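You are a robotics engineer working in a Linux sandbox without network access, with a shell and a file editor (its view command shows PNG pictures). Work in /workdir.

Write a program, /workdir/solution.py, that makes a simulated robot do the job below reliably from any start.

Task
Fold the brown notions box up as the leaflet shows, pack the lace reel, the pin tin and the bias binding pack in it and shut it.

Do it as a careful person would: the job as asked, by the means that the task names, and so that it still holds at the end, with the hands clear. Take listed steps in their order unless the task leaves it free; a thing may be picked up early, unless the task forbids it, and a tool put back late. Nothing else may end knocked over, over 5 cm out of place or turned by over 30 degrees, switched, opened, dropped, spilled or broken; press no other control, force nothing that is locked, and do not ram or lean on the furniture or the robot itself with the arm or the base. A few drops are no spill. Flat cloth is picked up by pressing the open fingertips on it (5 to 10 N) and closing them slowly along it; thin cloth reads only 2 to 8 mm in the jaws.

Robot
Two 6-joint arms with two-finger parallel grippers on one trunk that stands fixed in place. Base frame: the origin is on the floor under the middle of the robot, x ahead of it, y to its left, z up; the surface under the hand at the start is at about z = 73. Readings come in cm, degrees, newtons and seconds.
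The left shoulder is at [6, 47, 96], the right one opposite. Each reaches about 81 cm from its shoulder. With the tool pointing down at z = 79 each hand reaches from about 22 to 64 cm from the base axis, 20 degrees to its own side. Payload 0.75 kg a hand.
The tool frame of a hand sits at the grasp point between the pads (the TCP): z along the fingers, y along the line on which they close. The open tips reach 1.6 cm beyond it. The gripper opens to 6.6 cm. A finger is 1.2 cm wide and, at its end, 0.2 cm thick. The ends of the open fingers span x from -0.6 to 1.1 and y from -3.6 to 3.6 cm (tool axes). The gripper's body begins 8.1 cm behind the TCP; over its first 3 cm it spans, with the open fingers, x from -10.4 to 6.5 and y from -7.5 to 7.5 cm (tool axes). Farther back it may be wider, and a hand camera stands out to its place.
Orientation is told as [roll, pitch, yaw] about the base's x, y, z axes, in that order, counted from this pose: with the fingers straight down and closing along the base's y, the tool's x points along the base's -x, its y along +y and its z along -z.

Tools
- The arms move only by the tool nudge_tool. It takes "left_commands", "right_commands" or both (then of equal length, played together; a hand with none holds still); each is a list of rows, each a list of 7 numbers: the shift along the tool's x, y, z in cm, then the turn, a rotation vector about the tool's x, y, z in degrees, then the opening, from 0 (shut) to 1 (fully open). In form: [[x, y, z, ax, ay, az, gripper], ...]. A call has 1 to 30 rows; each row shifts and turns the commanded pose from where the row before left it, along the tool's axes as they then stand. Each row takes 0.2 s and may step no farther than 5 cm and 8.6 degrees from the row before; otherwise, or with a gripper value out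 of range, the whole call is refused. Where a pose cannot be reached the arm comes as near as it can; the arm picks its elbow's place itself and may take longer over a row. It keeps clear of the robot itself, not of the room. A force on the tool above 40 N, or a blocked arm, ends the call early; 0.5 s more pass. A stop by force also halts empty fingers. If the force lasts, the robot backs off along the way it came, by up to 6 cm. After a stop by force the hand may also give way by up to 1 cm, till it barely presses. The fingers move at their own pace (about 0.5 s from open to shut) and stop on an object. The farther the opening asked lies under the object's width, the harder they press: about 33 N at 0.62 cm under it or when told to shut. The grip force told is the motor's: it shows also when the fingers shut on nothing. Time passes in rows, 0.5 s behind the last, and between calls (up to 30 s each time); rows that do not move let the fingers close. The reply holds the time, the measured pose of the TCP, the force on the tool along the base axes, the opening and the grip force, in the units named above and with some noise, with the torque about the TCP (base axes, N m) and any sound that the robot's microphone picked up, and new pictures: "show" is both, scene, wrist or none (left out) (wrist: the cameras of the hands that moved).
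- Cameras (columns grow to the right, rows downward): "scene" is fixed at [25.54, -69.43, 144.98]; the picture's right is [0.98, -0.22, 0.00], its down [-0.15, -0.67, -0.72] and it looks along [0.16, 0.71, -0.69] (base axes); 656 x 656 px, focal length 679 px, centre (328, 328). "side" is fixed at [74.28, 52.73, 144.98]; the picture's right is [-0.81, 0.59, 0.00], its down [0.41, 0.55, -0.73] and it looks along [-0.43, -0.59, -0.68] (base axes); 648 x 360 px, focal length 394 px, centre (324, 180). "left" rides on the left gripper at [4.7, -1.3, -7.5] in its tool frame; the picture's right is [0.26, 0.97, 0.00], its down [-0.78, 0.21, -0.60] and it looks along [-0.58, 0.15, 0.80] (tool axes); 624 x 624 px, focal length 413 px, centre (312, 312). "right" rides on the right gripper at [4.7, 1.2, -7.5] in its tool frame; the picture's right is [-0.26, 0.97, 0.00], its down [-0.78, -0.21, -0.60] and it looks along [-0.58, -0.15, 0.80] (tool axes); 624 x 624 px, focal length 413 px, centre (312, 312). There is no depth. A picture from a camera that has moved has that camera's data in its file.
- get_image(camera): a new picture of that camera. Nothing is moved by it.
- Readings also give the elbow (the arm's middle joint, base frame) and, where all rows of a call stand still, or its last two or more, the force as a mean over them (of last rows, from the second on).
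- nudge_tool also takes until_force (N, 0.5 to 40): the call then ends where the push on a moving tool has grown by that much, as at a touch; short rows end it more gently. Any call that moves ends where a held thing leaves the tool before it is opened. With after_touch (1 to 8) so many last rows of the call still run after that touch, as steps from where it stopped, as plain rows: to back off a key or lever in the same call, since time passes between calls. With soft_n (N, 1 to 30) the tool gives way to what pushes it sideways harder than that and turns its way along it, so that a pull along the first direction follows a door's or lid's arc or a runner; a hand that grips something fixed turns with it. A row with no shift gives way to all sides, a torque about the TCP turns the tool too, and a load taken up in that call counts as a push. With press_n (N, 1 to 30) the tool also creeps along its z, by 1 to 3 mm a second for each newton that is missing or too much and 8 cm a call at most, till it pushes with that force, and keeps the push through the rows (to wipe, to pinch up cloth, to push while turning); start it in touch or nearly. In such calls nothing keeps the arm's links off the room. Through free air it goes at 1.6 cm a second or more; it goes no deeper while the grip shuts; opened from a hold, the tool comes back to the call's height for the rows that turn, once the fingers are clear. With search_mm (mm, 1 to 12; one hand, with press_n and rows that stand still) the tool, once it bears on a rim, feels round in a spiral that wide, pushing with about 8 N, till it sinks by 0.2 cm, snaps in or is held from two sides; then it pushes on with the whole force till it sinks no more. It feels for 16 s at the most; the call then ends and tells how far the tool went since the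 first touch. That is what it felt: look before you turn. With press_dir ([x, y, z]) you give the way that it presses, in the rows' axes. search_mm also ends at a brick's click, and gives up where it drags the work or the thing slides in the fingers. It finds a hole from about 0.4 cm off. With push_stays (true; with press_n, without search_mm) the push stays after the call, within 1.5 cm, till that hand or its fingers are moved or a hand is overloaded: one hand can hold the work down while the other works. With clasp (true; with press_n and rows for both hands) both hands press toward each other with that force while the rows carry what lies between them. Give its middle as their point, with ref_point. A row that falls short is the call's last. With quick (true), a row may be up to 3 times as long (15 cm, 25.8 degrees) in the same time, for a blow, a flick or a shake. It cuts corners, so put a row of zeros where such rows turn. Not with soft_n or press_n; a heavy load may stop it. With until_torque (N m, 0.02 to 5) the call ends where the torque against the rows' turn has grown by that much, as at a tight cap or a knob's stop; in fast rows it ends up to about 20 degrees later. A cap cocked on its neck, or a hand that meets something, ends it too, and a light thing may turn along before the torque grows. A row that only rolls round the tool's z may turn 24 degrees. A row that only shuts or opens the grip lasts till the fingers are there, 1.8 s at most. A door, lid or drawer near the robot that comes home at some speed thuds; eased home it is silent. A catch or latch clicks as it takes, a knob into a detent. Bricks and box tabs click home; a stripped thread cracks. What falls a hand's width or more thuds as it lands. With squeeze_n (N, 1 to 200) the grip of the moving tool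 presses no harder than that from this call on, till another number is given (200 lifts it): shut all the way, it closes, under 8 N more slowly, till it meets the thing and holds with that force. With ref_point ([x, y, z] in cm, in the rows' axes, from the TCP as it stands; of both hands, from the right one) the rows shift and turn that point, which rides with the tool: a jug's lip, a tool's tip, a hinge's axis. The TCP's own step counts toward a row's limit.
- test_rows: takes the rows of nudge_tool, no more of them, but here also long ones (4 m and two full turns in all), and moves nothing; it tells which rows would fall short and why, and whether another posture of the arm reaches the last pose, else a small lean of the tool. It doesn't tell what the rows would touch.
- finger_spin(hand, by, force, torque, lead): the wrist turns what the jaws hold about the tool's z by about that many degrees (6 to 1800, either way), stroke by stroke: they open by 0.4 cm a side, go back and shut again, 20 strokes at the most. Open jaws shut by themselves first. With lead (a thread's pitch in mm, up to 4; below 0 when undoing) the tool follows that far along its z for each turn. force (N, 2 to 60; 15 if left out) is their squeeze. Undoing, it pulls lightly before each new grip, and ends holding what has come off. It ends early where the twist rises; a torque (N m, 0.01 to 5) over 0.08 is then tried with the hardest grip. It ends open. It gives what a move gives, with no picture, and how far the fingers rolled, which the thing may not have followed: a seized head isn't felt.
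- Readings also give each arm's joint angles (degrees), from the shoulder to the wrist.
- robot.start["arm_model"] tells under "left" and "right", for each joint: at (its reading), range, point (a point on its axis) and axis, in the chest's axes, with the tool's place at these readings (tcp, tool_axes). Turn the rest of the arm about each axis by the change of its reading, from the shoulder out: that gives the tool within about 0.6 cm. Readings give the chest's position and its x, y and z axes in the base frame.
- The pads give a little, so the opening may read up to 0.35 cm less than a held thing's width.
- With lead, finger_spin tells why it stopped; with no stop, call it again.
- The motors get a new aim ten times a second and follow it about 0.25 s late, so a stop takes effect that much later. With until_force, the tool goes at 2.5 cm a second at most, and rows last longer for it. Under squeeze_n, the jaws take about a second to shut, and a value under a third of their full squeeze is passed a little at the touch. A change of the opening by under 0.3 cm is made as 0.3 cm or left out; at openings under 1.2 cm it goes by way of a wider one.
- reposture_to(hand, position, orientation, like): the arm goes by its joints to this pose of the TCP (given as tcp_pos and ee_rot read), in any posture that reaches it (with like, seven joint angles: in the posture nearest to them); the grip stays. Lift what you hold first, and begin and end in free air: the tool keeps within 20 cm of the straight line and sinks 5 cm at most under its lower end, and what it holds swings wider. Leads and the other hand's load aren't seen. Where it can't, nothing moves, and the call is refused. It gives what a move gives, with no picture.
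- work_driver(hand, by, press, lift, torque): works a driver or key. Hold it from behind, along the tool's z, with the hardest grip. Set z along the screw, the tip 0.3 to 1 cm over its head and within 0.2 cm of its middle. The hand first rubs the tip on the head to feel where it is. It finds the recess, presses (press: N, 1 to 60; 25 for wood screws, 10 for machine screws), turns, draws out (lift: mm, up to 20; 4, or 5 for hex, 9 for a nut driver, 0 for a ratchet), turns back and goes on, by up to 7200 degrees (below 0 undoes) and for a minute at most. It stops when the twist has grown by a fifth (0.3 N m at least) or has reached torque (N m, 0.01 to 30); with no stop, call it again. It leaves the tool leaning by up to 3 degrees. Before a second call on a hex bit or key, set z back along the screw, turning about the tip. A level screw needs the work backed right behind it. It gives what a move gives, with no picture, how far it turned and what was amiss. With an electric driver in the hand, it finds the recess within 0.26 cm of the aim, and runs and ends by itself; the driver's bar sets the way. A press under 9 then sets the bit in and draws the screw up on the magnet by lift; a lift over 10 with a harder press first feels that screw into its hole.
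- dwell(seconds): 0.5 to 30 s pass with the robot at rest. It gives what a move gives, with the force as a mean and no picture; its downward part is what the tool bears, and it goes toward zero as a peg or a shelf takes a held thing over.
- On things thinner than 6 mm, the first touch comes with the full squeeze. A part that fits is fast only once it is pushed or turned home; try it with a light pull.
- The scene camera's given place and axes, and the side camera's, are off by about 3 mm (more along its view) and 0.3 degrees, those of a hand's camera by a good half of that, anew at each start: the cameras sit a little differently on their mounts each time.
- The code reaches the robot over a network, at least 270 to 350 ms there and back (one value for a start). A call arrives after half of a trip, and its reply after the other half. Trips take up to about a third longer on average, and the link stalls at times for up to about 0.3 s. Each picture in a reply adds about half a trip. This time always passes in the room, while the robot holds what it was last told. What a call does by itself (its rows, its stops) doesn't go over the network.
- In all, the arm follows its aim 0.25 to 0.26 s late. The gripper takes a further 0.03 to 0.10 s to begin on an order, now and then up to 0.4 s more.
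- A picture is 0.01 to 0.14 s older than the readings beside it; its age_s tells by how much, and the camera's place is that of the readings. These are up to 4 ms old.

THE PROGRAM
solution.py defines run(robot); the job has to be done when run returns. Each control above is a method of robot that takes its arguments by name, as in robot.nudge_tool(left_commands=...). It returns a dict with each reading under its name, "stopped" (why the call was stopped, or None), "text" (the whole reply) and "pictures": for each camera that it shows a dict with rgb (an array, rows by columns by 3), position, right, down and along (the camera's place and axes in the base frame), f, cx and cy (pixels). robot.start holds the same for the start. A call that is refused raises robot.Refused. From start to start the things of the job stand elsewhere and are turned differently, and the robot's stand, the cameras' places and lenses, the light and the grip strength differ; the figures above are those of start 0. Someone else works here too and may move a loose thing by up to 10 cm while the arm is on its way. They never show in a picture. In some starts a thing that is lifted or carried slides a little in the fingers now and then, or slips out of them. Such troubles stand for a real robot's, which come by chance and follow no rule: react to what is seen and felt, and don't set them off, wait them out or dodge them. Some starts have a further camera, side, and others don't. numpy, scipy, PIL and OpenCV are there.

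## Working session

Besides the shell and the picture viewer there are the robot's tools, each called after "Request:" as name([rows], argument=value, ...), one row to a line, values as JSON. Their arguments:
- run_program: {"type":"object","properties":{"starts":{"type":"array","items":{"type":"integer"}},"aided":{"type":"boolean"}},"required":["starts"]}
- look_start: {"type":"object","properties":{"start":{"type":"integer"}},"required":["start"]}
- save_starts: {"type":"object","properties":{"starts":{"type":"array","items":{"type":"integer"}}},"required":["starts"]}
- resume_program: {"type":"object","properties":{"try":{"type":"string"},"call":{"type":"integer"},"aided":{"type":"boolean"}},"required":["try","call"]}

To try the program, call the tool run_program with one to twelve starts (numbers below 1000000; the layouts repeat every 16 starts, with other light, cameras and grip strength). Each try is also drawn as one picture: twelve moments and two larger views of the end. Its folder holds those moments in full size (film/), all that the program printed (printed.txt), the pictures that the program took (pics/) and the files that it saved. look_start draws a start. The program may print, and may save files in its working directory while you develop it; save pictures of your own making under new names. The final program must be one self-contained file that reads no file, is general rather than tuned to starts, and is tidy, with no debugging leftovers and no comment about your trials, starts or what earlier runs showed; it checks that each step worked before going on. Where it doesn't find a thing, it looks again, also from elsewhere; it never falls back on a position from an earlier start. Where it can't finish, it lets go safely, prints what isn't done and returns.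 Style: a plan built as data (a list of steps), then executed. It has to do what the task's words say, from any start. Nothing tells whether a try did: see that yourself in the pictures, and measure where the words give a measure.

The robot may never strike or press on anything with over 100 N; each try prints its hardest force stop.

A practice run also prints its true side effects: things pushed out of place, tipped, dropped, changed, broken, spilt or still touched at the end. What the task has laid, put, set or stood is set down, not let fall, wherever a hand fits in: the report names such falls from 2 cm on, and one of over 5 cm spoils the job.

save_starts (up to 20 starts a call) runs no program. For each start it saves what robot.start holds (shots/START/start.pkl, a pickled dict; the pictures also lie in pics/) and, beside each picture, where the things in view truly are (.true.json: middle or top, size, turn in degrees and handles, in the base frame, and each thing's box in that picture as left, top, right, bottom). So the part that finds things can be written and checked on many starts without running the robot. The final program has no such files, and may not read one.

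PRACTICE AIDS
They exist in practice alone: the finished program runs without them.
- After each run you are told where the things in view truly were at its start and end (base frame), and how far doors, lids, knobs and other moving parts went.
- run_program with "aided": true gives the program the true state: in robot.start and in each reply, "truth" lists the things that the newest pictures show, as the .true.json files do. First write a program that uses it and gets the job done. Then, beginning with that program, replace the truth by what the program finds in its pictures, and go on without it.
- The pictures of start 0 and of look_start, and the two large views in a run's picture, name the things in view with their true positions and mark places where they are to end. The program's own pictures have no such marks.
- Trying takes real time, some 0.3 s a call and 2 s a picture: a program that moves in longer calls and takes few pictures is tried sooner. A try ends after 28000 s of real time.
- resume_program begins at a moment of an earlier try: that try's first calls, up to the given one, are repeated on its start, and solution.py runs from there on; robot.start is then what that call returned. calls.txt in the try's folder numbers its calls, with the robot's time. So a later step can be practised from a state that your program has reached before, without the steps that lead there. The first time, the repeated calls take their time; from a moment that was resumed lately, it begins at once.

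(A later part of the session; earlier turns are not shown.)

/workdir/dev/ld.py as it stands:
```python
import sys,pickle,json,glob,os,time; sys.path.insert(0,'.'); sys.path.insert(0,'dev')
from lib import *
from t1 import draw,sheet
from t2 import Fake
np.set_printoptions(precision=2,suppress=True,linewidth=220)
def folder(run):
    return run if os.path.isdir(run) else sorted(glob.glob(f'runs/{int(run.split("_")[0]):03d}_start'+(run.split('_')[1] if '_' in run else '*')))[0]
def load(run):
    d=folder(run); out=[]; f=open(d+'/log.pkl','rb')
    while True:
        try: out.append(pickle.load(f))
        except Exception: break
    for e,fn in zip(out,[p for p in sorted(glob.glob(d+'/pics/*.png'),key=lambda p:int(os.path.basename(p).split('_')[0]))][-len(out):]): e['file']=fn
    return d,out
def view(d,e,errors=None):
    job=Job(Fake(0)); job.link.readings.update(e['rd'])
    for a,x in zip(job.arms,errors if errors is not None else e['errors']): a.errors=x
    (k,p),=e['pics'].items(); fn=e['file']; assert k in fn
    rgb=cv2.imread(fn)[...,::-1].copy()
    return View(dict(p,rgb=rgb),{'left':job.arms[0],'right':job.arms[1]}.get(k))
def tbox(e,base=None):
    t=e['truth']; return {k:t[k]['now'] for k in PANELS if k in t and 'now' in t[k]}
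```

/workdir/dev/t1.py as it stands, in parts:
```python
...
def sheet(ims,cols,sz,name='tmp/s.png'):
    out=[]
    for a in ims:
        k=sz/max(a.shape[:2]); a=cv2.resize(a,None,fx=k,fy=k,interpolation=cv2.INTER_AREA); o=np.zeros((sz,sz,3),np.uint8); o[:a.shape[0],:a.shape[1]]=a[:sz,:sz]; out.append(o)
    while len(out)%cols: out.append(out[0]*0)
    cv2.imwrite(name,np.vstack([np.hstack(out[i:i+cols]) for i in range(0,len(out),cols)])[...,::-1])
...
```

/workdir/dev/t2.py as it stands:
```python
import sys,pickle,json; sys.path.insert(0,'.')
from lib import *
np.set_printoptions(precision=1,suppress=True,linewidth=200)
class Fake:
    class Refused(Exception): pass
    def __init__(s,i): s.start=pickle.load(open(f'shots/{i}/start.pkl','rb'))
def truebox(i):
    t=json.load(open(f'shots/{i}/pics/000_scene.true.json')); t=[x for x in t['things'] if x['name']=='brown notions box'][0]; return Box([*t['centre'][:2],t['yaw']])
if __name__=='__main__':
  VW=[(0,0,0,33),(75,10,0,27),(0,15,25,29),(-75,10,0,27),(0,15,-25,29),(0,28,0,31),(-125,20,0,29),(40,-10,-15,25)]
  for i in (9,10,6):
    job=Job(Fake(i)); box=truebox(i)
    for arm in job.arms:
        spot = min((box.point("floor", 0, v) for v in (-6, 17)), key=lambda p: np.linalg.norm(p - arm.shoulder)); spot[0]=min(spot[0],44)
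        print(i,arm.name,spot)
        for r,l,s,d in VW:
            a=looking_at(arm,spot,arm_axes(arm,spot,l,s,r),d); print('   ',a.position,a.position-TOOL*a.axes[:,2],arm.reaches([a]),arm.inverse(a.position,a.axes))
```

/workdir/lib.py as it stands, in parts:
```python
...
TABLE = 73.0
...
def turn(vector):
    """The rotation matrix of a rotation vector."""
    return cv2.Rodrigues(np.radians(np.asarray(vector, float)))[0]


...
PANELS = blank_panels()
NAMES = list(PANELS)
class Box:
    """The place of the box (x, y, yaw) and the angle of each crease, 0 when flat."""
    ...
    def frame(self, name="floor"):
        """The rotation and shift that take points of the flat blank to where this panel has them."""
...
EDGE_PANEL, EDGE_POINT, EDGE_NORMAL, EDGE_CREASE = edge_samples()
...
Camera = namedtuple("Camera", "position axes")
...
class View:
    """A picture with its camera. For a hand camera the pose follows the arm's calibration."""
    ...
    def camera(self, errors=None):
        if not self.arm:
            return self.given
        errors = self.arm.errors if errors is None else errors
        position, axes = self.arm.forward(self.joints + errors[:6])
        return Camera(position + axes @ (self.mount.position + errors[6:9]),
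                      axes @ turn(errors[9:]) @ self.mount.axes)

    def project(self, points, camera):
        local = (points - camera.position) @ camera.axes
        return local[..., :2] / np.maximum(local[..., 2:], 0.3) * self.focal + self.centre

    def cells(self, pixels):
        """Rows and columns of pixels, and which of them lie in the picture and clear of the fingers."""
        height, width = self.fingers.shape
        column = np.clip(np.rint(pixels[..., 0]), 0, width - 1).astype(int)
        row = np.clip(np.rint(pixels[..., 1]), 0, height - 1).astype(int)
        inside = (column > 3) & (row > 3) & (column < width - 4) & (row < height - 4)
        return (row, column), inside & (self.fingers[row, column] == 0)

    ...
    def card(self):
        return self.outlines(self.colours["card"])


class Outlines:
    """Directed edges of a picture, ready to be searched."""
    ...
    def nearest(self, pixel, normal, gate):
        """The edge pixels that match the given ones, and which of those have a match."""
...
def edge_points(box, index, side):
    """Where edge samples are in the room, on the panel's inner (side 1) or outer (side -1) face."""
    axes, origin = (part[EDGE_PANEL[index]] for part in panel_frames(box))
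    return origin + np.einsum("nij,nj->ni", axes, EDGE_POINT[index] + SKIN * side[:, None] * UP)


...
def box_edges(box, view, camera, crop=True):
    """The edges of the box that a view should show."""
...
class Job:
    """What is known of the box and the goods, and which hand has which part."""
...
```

View /workdir/tmp/s.png

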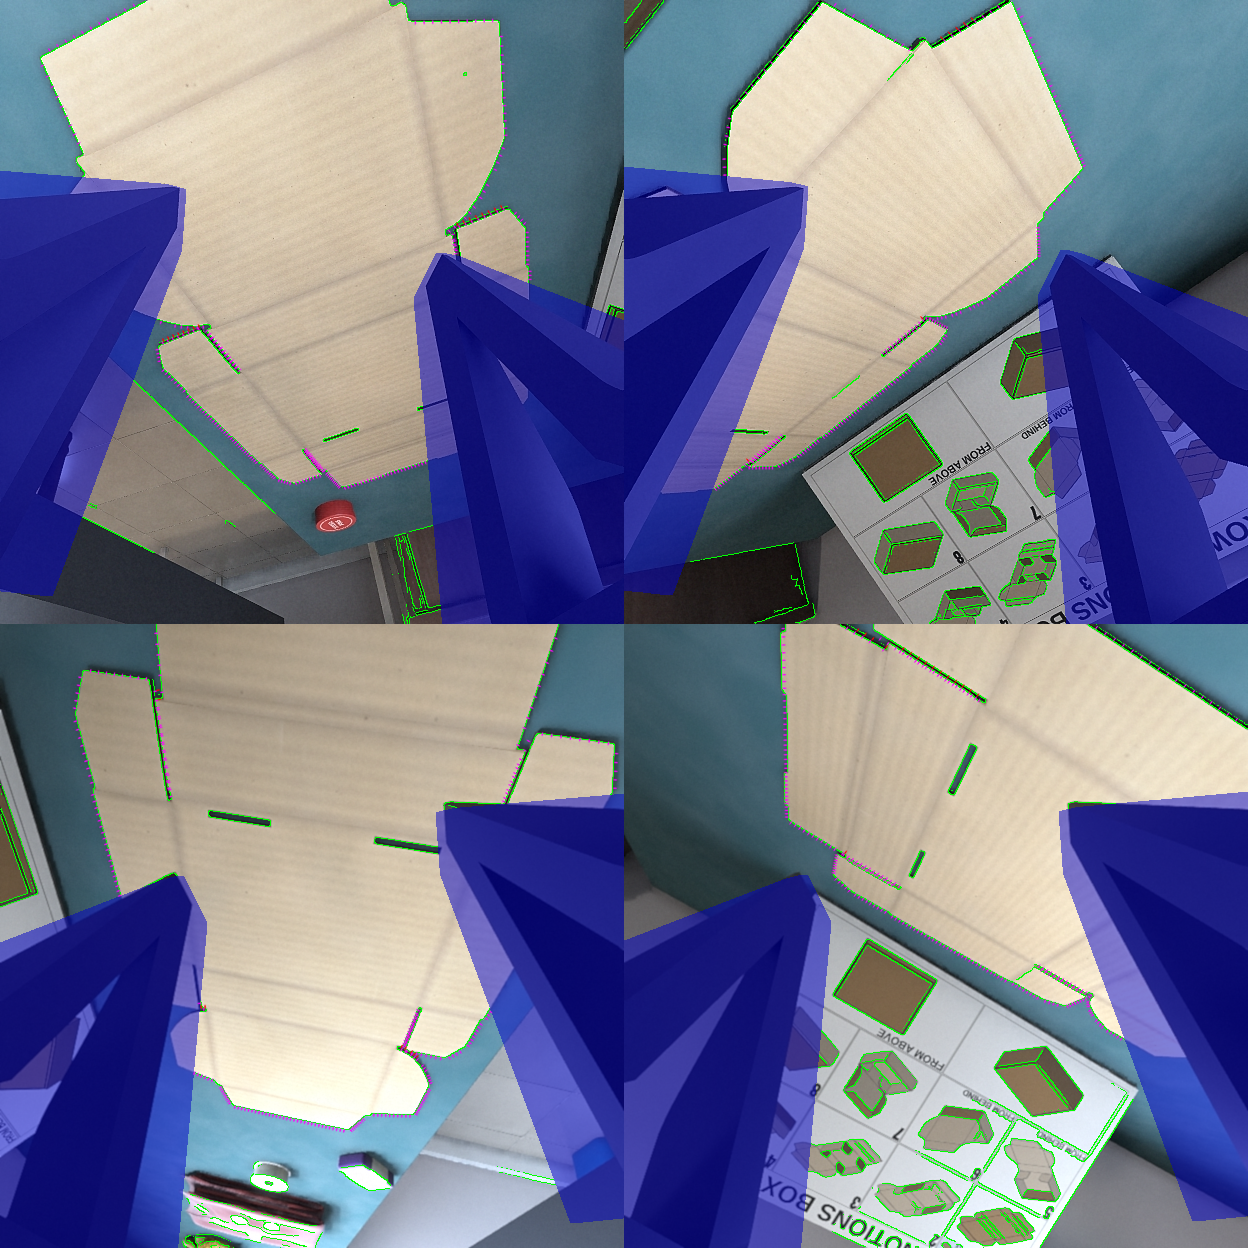

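```bash
cd /workdir; cat > tmp/a.py <<'E'
import sys; sys.path.insert(0,'/workdir/dev')
from ld import *
S=26; im=np.full((50*S,30*S,3),255,np.uint8)
def px(p): return np.c_[(p[:,0]+15)*S,(30-p[:,1])*S]
res={}
for run in('77_9','77_4'):
  d,L=load(run); err=L[-1]['errors']; box=Box(L[-1]['box'][0])
  for e in L[2:]:
    v=view(d,e,err); c=v.camera(); p=v.card.pixel; n=v.card.normal
    ray=np.c_[(p-v.centre)/v.focal,np.ones(len(p))]@c.axes.T; t=(TABLE+.3-c.position[2])/ray[:,2]; w=c.position+ray*t[:,None]
    k=(t>0)&(np.linalg.norm(w-c.position,axis=1)<32); R,o=box.frame(); q=px((w[k]-o)@R).astype(int); q=q[(q>=0).all(1)&(q[:,0]<30*S)&(q[:,1]<50*S)]
    im[q[:,1],q[:,0]]=(0,0,0)
    E=box_edges(box,v,c); tg,ok=v.card.nearest(E.pixel,E.normal,6)
    P=edge_points(box,E.index,E.side); dist=np.linalg.norm(P-c.position,axis=1)
    ray=np.c_[(tg-v.centre)/v.focal,np.ones(len(tg))]@c.axes.T; w=c.position+ray*((P[:,2]-c.position[2])/ray[:,2])[:,None]
    dd=(((w-P)@R)*EDGE_NORMAL[E.index]).sum(1)
    for i,x,o_,w_,di in zip(E.index,dd,ok,E.weight,dist):
        if o_ and w_==1 and di<35: res.setdefault((NAMES[EDGE_PANEL[i]],tuple(EDGE_NORMAL[i][:2].round(2))),[]).append(x)
for n,p in PANELS.items(): cv2.polylines(im,[np.int32(px(p.outline)*16)],True,(0,0,255),1,cv2.LINE_AA,4)
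cv2.imwrite('tmp/s.png',im)
for k,x in sorted(res.items()): print(k[0],[float(a) for a in k[1]],len(x),np.percentile(x,[20,50,80]))
E
python3 tmp/a.py
```

```text
back wall [-1.0, -0.0] 142 [-0.02  0.01  0.03]
back wall [1.0, -0.0] 68 [0.   0.02 0.07]
flap [-0.96, 0.27] 117 [-0.02 -0.    0.02]
flap [0.0, 1.0] 389 [-0.05 -0.02 -0.  ]
flap [0.96, 0.27] 76 [-0.03 -0.    0.02]
front wall [-1.0, -0.0] 170 [0.09 0.1  0.12]
front wall [1.0, -0.0] 94 [0.01 0.07 0.11]
inner wall [-1.0, -0.04] 144 [-0.    0.03  0.06]
inner wall [0.0, -1.0] 432 [-0.11 -0.05  0.16]
inner wall [1.0, -0.04] 59 [-0.01  0.02  0.05]
left back ear [-1.0, -0.0] 96 [-0.03 -0.01  0.01]
left back ear [-0.88, 0.47] 46 [-0.05 -0.02  0.  ]
left back ear [0.0, 1.0] 104 [-0.01  0.01  0.04]
left back ear [1.0, -0.0] 172 [-0.15 -0.11  0.06]
left front ear [-1.0, -0.0] 102 [-0.06 -0.03 -0.01]
left front ear [-0.89, -0.45] 58 [-0.04 -0.02 -0.  ]
left front ear [0.0, -1.0] 107 [0.03 0.05 0.08]
left front ear [1.0, -0.0] 218 [-0.09  0.01  0.03]
left side [-1.0, -0.0] 385 [-0.02 -0.    0.02]
left wing [-1.0, -0.0] 175 [-0.    0.01  0.03]
left wing [-0.9, -0.43] 48 [-0.07 -0.04 -0.02]
left wing [-0.81, -0.58] 37 [-0.09 -0.07 -0.04]
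left wing [-0.63, -0.77] 41 [-0.05 -0.03  0.  ]
left wing [-0.35, 0.94] 140 [-0.    0.03  0.07]
left wing [-0.34, -0.94] 29 [-0.04 -0.01  0.02]
right back ear [-1.0, -0.0] 77 [-0.1   0.04  0.09]
right back ear [0.0, 1.0] 39 [0.01 0.04 0.05]
right back ear [0.88, 0.47] 12 [-0.03 -0.02 -0.  ]
right back ear [1.0, -0.0] 29 [-0.03 -0.01  0.02]
right front ear [-1.0, -0.0] 117 [-0.09  0.04  0.08]
right front ear [0.0, -1.0] 56 [0.02 0.05 0.08]
right front ear [0.89, -0.45] 19 [-0.03 -0.01  0.01]
right front ear [1.0, -0.0] 39 [-0.05 -0.02  0.01]
right side [1.0, -0.0] 107 [-0.02  0.    0.02]
right wing [0.34, -0.94] 11 [-0.06 -0.05  0.01]
right wing [0.35, 0.94] 57 [0.02 0.06 0.08]
right wing [0.63, -0.77] 15 [-0.04 -0.02 -0.  ]
right wing [0.81, -0.58] 15 [-0.07 -0.06 -0.03]
right wing [0.9, -0.43] 18 [-0.06 -0.04 -0.01]
right wing [1.0, -0.0] 74 [0.01 0.03 0.06]
wall top [-1.0, -0.0] 16 [0.07 0.08 0.09]
wall top [1.0, -0.0] 10 [0.03 0.06 0.07]
```

View /workdir/tmp/s.png

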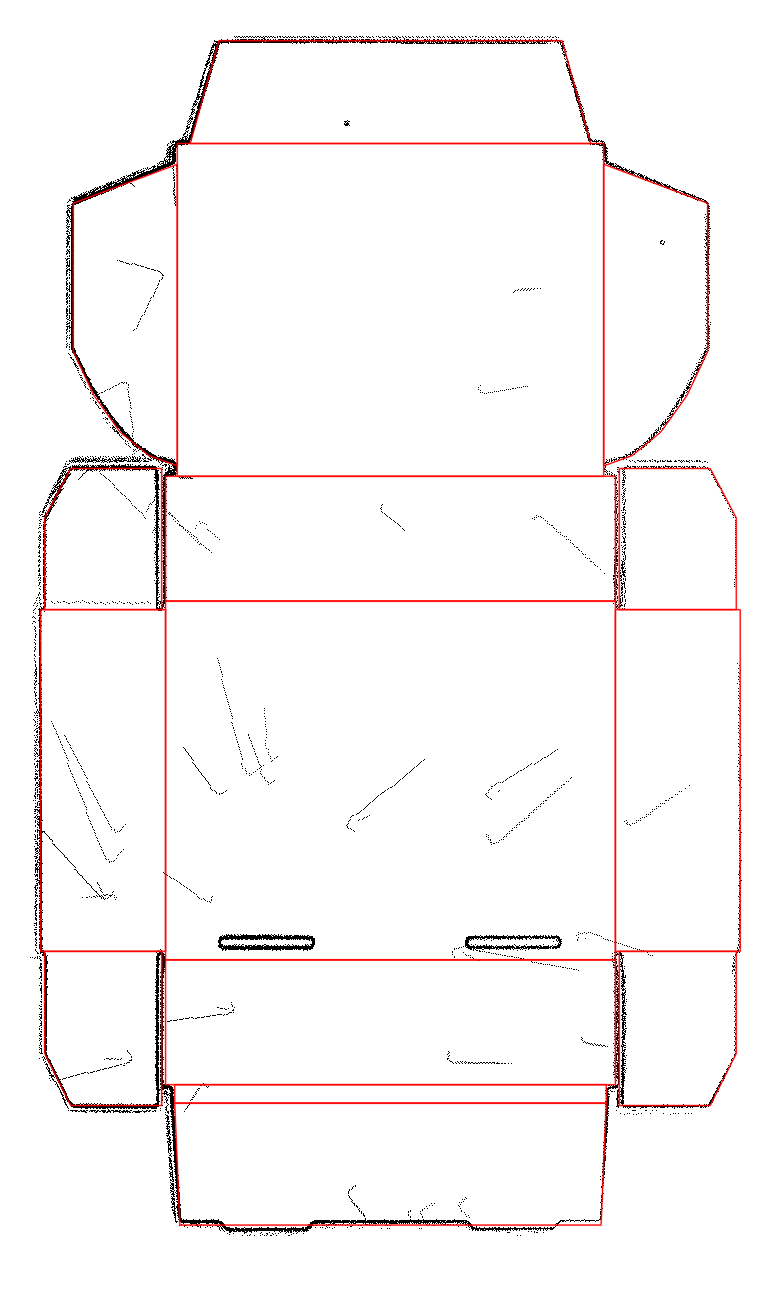

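```bash
cd /workdir; cat > tmp/a.py <<'E'
import sys; sys.path.insert(0,'/workdir/dev')
from ld import *
ims=[]
for run in('77_9','77_4'):
  d,L=load(run); err=L[-1]['errors']
  for i in (3,12):
    v=view(d,L[i],err); e=v.arm.errors; c=Camera(v.mount.position+e[6:9],turn(e[9:])@v.mount.axes); w=v.arm.width; print(w,v.focal,v.mount.position)
    for s in(-1,1):
        P=np.array([[.6+.33*1.5,s*(w/2+.2+.43*1.5),.1],[.6,s*(w/2+.2),1.6],[.6,s*w/2,1.6],[-.6,s*w/2,1.6],[-.6-.33*1.5,s*w/2,.1]])
        q0=v.project(P,v.mount); q=v.project(P,c); o=np.int32(q0[2])-[40,25]; k=4
        im=cv2.resize(np.uint8(255*(v.rgb[o[1]:o[1]+80,o[0]:o[0]+80]/255.)**.6),None,fx=k,fy=k,interpolation=cv2.INTER_CUBIC)
        cv2.polylines(im,[np.int32((q0-o+.5)*k)],False,(255,0,0),1); cv2.polylines(im,[np.int32((q-o+.5)*k)],False,(0,255,0),1); ims.append(im)
sheet(ims,4,320)
E
python3 tmp/a.py
```

```text
6.6 412.8 [ 4.66 -1.15 -7.53]
6.6 412.8 [ 4.7   1.26 -7.49]
6.6 412.8 [ 4.67 -1.2  -7.52]
6.6 412.8 [ 4.72  1.28 -7.48]
```

View /workdir/tmp/s.png

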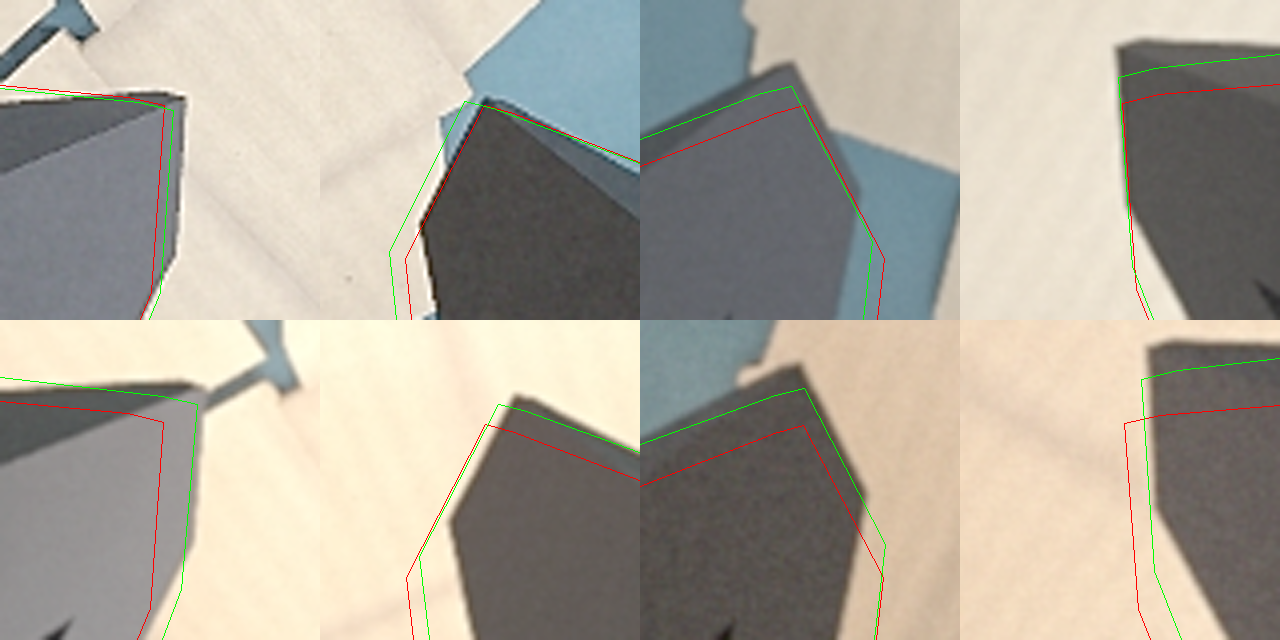

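```bash
cd /workdir; cat > tmp/a.py <<'E'
import sys; sys.path.insert(0,'/workdir/dev')
from ld import *
from scipy.optimize import least_squares
data=[]
def model(p,w):
    xb,ya,sx,sy=p; A=[];B=[]
    for s in(-1,1):
        A+=[((x,s*(w/2+ya),1.6),(1,0,0),s) for x in np.linspace(-.2,.45,5)]
        A+=[((xb+sx*d,s*(w/2+.2+sy*d),1.6-d),(sx,s*sy,-1),-s) for d in np.linspace(.2,1.6,5)]
    return [np.array(c,float) for c in zip(*A)]
def proj(v,e,p):
    P,T,S=model(p,v.arm.width); c=Camera(v.mount.position+e[:3],v.mount.axes); q=v.project(P,c); t=v.project(P+.01*T,c)-q; t/=np.linalg.norm(t,axis=1)[:,None]
    return q,t[:,::-1]*[1,-1]*S[:,None]
p=np.array([.7,0,.33,.43]); ims=[]
for i in range(16):
    job=Job(Fake(i))
    for a in job.arms:
        v=View(job.link.readings['pictures'][a.name],a); v.fingers[:]=0
        g=cv2.GaussianBlur(v.rgb,(0,0),1).max(2); px,n=v.contours; keep=g[v.cells(px-3*n)[0]].astype(int)+8<g[v.cells(px+3*n)[0]]
        O=Outlines(px[keep],n[keep],g.shape); e=np.zeros(3)
        for gate in(25,20,12,8,4,3):
            q,n=proj(v,e,p); t,ok=O.nearest(q,n,gate)
            e=least_squares(lambda e:np.r_[((proj(v,e,p)[0]-t)*n).sum(1)[ok],e/.3],e,loss='soft_l1').x
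        print(i,a.name,a.width,ok.sum(),e,np.abs(((proj(v,e,p)[0]-t)*n).sum(1)[ok]).max().round(1))
        if ok.sum()>=18: data.append((v,t,n,ok,e))
def f(x): return np.concatenate([np.r_[((proj(v,x[4+3*k:7+3*k],x[:4])[0]-t)*n).sum(1)[ok]*2,x[4+3*k:7+3*k]/.2] for k,(v,t,n,ok,e) in enumerate(data)])
r=least_squares(f,np.r_[p,np.concatenate([d[4] for d in data])]); print(r.x[:4],r.x[4:].reshape(-1,3).mean(0),r.x[4:].reshape(-1,3).std(0),np.std(r.fun),len(data))
E
python3 tmp/a.py
```

```text
0 left 6.59 4 [ 0.29  0.24 -0.02] 0.5
0 right 6.59 11 [-0.19 -0.02 -0.01] 0.6
1 left 6.59 11 [ 0.34  0.03 -0.19] 1.3
1 right 6.59 11 [ 0.3  -0.07 -0.17] 2.3
2 left 6.59 8 [ 0.21 -0.03  0.12] 0.7
2 right 6.59 9 [ 0.   -0.21 -0.99] 1.1
3 left 6.59 7 [ 0.53  0.06 -0.46] 1.6
3 right 6.59 12 [ 0.4   0.06 -0.27] 2.6
4 left 6.6 10 [ 0.29 -0.14 -0.18] 2.2
4 right 6.6 9 [ 0.14 -0.12 -0.03] 1.6
5 left 6.6 7 [0.07 0.01 0.23] 0.6
5 right 6.6 7 [0.28 0.03 0.04] 0.9
6 left 6.59 10 [-0.   -0.12 -0.  ] 0.5
6 right 6.59 10 [-0.   -0.07  0.01] 0.4
7 left 6.61 10 [-0.01 -0.06  0.08] 1.1
7 right 6.61 8 [ 0.35  0.27 -0.3 ] 1.8
8 left 6.59 8 [ 0.15  0.11 -0.03] 0.8
8 right 6.59 12 [-0.27  0.11 -0.02] 1.3
9 left 6.6 10 [ 0.46  0.   -0.21] 1.8
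9 right 6.6 10 [ 0.16 -0.03 -0.17] 1.6
10 left 6.6 10 [-0.05  0.18  0.17] 1.9
10 right 6.6 7 [-0.   -0.07  0.02] 1.5
11 left 6.6 9 [ 0.2  -0.3   0.25] 2.2
11 right 6.6 11 [-0.05  0.06  0.2 ] 2.1
12 left 6.6 9 [ 0.37  0.04 -0.25] 2.0
12 right 6.6 10 [ 0.28 -0.01 -0.28] 1.6
13 left 6.6 6 [ 0.14 -0.    0.3 ] 0.4
13 right 6.6 10 [ 0.    0.04 -0.35] 0.3
14 left 6.6 11 [-0.15  0.03  0.12] 0.4
14 right 6.6 7 [ 0.07 -0.17  0.06] 1.7
15 left 6.6 8 [ 0.   -0.07 -0.12] 0.5
15 right 6.6 10 [ 0.27  0.14 -0.13] 2.1Traceback (most recent call last):
  File "/workdir/tmp/a.py", line 27, in <module>
    r=least_squares(f,np.r_[p,np.concatenate([d[4] for d in data])]); print(r.x[:4],r.x[4:].reshape(-1,3).mean(0),r.x[4:].reshape(-1,3).std(0),np.std(r.fun),len(data))
                              ~~~~~~~~~~~~~~^^^^^^^^^^^^^^^^^^^^^^
ValueError: need at least one array to concatenate
```

```bash
cd /workdir; sed -i 's/(sx,s\*sy,-1),-s)/(sx,s*sy,-1),s)/' tmp/a.py; python3 tmp/a.py | tail -34
```

```text
0 left 6.59 13 [0.02 0.28 0.07] 3.0
0 right 6.59 18 [ 0.1  -0.02  0.  ] 3.2
1 left 6.59 18 [ 0.22  0.03 -0.19] 3.2
1 right 6.59 17 [ 0.1  -0.08 -0.17] 2.8
2 left 6.59 19 [ 0.02 -0.02  0.13] 3.7
2 right 6.59 13 [ 0.56 -0.23 -1.13] 2.5
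3 left 6.59 13 [ 0.4   0.07 -0.47] 2.9
3 right 6.59 18 [ 0.23  0.06 -0.28] 2.6
4 left 6.6 17 [ 0.08 -0.16 -0.21] 2.9
4 right 6.6 18 [-0.15 -0.12 -0.04] 2.5
5 left 6.6 17 [-0.24  0.02  0.21] 2.0
5 right 6.6 17 [-0.11  0.03  0.04] 2.9
6 left 6.59 17 [-0.07 -0.12  0.01] 2.4
6 right 6.59 18 [ 0.07 -0.08  0.02] 2.7
7 left 6.61 17 [-0.08 -0.06  0.08] 2.5
7 right 6.61 14 [ 0.24  0.27 -0.33] 2.4
8 left 6.59 9 [0.16 0.19 0.14] 2.4
8 right 6.59 17 [-0.04  0.11 -0.01] 2.6
9 left 6.6 17 [ 0.23 -0.   -0.19] 2.3
9 right 6.6 19 [-0.05 -0.03 -0.17] 3.9
10 left 6.6 14 [-0.16  0.18  0.15] 2.7
10 right 6.6 19 [-0.2  -0.07  0.01] 2.8
11 left 6.6 17 [ 0.01 -0.31  0.24] 2.4
11 right 6.6 18 [-0.24  0.06  0.19] 2.8
12 left 6.6 18 [ 0.08  0.03 -0.27] 3.2
12 right 6.6 18 [ 0.06 -0.   -0.29] 3.3
13 left 6.6 14 [-0.03  0.01  0.3 ] 3.1
13 right 6.6 20 [ 0.24  0.04 -0.35] 3.2
14 left 6.6 17 [-0.2   0.03  0.11] 2.9
14 right 6.6 12 [ 0.   -0.19 -0.05] 2.7
15 left 6.6 17 [ 0.49 -0.07 -0.12] 2.2
15 right 6.6 18 [ 0.07  0.15 -0.15] 3.6
[ 0.78 -0.04  0.26  0.45] [ 0.   -0.01 -0.  ] [0.15 0.07 0.16] 1.5197121042818675 13
```

```bash
cd /workdir; sed -i 's/p=np.array(\[.7,0,.33,.43\])/p=np.array([.78,-.04,.26,.45])/; s/np.linspace(-.2,.45,5)/np.linspace(-.1,.55,5)/' tmp/a.py; cat >> tmp/a.py <<'E'
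print(np.mean([((proj(v,r.x[4+3*k:7+3*k],r.x[:4])[0]-t)*n).sum(1)*ok for k,(v,t,n,ok,e) in enumerate(data) if v.arm.name=='left'],0))
print(np.mean([((proj(v,r.x[4+3*k:7+3*k],r.x[:4])[0]-t)*n).sum(1)*ok for k,(v,t,n,ok,e) in enumerate(data) if v.arm.name=='right'],0))
E
python3 tmp/a.py | tail -35 | cut -c1-160
```

```text
0 left 6.59 15 [0.04 0.23 0.06] 2.6
0 right 6.59 20 [ 0.08 -0.04  0.1 ] 2.7
1 left 6.59 20 [ 0.2   0.04 -0.08] 3.1
1 right 6.59 20 [ 0.07 -0.08 -0.06] 2.4
2 left 6.59 20 [-0.01 -0.02  0.24] 1.8
2 right 6.59 15 [ 0.51 -0.25 -0.98] 2.9
3 left 6.59 20 [0.24 0.29 0.08] 1.9
3 right 6.59 20 [ 0.2   0.04 -0.17] 2.9
4 left 6.6 20 [ 0.06 -0.14 -0.1 ] 2.5
4 right 6.6 20 [-0.16 -0.13  0.06] 2.3
5 left 6.6 20 [-0.25  0.04  0.31] 2.4
5 right 6.6 20 [-0.11  0.02  0.14] 2.5
6 left 6.59 19 [-0.07 -0.1   0.1 ] 1.8
6 right 6.59 20 [ 0.04 -0.08  0.13] 2.1
7 left 6.61 19 [-0.09 -0.05  0.19] 2.7
7 right 6.61 17 [ 0.21  0.26 -0.2 ] 1.8
8 left 6.59 10 [0.06 0.32 0.5 ] 2.7
8 right 6.59 20 [-0.06  0.1   0.09] 2.9
9 left 6.6 20 [ 0.25  0.01 -0.11] 2.3
9 right 6.6 20 [-0.09 -0.04 -0.05] 2.3
10 left 6.6 17 [-0.2   0.19  0.26] 2.8
10 right 6.6 20 [-0.24 -0.09  0.1 ] 2.4
11 left 6.6 20 [-0.03 -0.29  0.35] 2.9
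11 right 6.6 20 [-0.26  0.05  0.31] 3.3
12 left 6.6 20 [ 0.07  0.05 -0.18] 2.5
12 right 6.6 20 [ 0.04 -0.02 -0.18] 2.0
13 left 6.6 17 [-0.05  0.02  0.43] 2.1
13 right 6.6 20 [ 0.19  0.02 -0.24] 2.0
14 left 6.6 20 [-0.21  0.04  0.22] 2.2
14 right 6.6 15 [-0.05 -0.18  0.14] 2.3
15 left 6.6 20 [ 0.47 -0.06 -0.01] 1.7
15 right 6.6 20 [ 0.02  0.13 -0.03] 2.3
[ 0.82 -0.05  0.22  0.37] [ 0.   -0.01  0.07] [0.17 0.11 0.16] 0.7660535780114687 25
[-0.14 -0.16 -0.1   0.14  0.16 -0.13 -0.1  -0.13  0.01 -0.01  0.08 -0.06  0.06  0.06 -0.03  0.17  0.23  0.09 -0.   -0.07]
[ 0.04 -0.08  0.    0.04  0.07  0.35  0.24  0.02 -0.14 -0.09 -0.01 -0.17 -0.09  0.09  0.12 -0.38 -0.25 -0.01  0.16  0.12]
```

View /workdir/tmp/top.png

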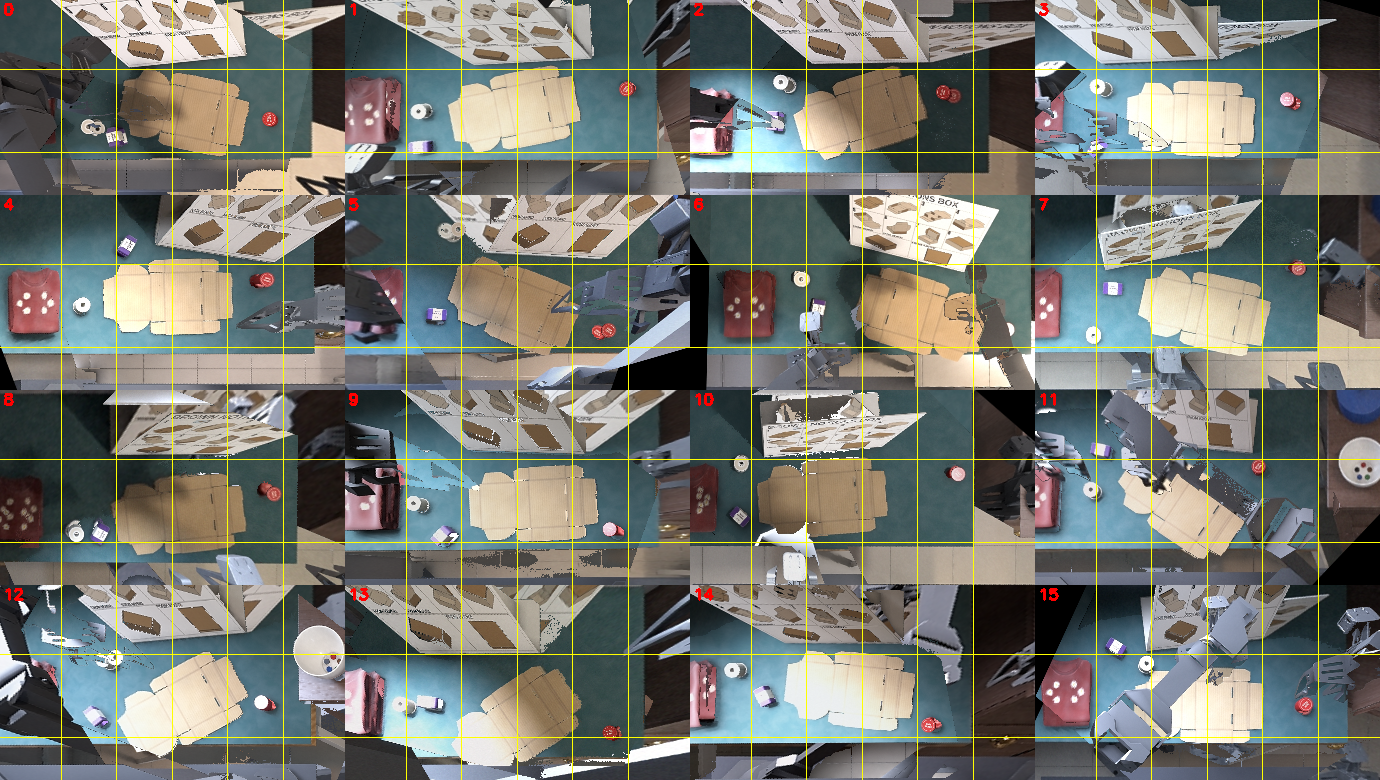

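```bash
cd /workdir; grep -n "hold(" dev/e1[3-9].py dev/e2*.py dev/e3*.py | cut -c1-260; echo; cat dev/e2[01].py dev/e3[1-6].py | cut -c1-300
```

```text
dev/e13.py:4:    b.hold('left',b.b.pt('LID',0,20,.15))
dev/e13.py:7:    b.home('right'); b.unhold('left'); b.home('left'); b.see()
dev/e31.py:7:    s.hold('left',s.b.pt('FL',2,27,.15),12,45)
dev/e31.py:9:    s.unhold('left'); s.home('left'); s.home('right'); s.see()

NS=8
def run(robot):
    b=Ex(robot,9,[39.1,-18,0],hands=['right']); b.pinch('right','RS',3,0,-1)
def run(robot):
    b=Ex(robot,9,[38.7,-18.3,-1],dict(LS=82,RS=83,LF=81,RF=80),hands=['right']); h='right'
    b.front(h); b.see()
def run(robot):
    s=Ex(robot,9,[38.2,-18.1,-2],dict(LS=89,RS=89,LF=90,RF=90,FW=89,WT=90,IW=89,LB=-7,RB=-7),['right'])
    a=s.arm['left']; a.g=0; p,R=a.want(); s.anchor('left',p+4*UP,R)
    s.move('left',np.array([32.8,25.2,73.3]),-43+90,np.array([60,33,73.35]),90,4)
    s.move('left',np.array([44.2,34.4,73.3]),0,np.array([52,41,73.35]),0,5.2)
    s.see('scene')
    s.hold('left',s.b.pt('FL',2,27,.15),12,45)
    for k in('LB','RB'): s.ear('right',k)
    s.unhold('left'); s.home('left'); s.home('right'); s.see()
def run(robot):
    s=Ex(robot,9,[37.6,-18.3,-4],dict(LS=89,RS=89,LF=90,RF=90,FW=89,WT=90,IW=89,LB=79,RB=-7),['right'])
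    s.ear('right','RB')
    a=s.arm['left']; a.g=0; p,R=a.want(); s.anchor('left',p+4*UP,R); s.home('left')
    seize(s); shove(s,[40,0,0])
def run(robot):
    s=Ex(robot,9,[40.2,.1,0],dict(LS=89,RS=89,LF=90,RF=90,FW=89,WT=90,IW=89,LB=79,RB=81),['left'])
    for k in('RW','LW'): s.wall('left',k,0); flatten(s,'left',k)
    s.wall('left','FL',0); s.home('left'); s.see()
def run(robot):
    s=Ex(robot,9,[40.7,0,-2],dict(LS=89,RS=89,LF=90,RF=90,FW=89,WT=90,IW=89,LB=79,RB=81,LW=94,RW=93,FL=74),['left'])
    a=s.arm['right']; a.g=0; w=wallgrip(s); s.anchor('right',w[0],w[1])
    raise_back(s)
def run(robot):
    s=Ex(robot,9,[40.7,0,-2],dict(LS=89,RS=89,LF=90,RF=90,FW=89,WT=90,IW=89,LB=79,RB=81,LW=94,RW=93,FL=74),['left'])
    a=s.arm['right']; a.g=0; w=wallgrip(s); s.anchor('right',w[0],w[1])
    for k in('LB','RB'): ear_sweep(s,'left',k,slant(s,-1,20),79)
    raise_back(s)
def run(robot):
    s=Ex(robot,9,[41.4,-.2,-3],dict(LS=89,RS=89,LF=90,RF=90,FW=89,WT=90,IW=89,LB=92,RB=88,LW=94,RW=93,FL=93,BW=39),['left','right'])
    s.see(); s.b.ang['BW']=39
    shut(s)
```

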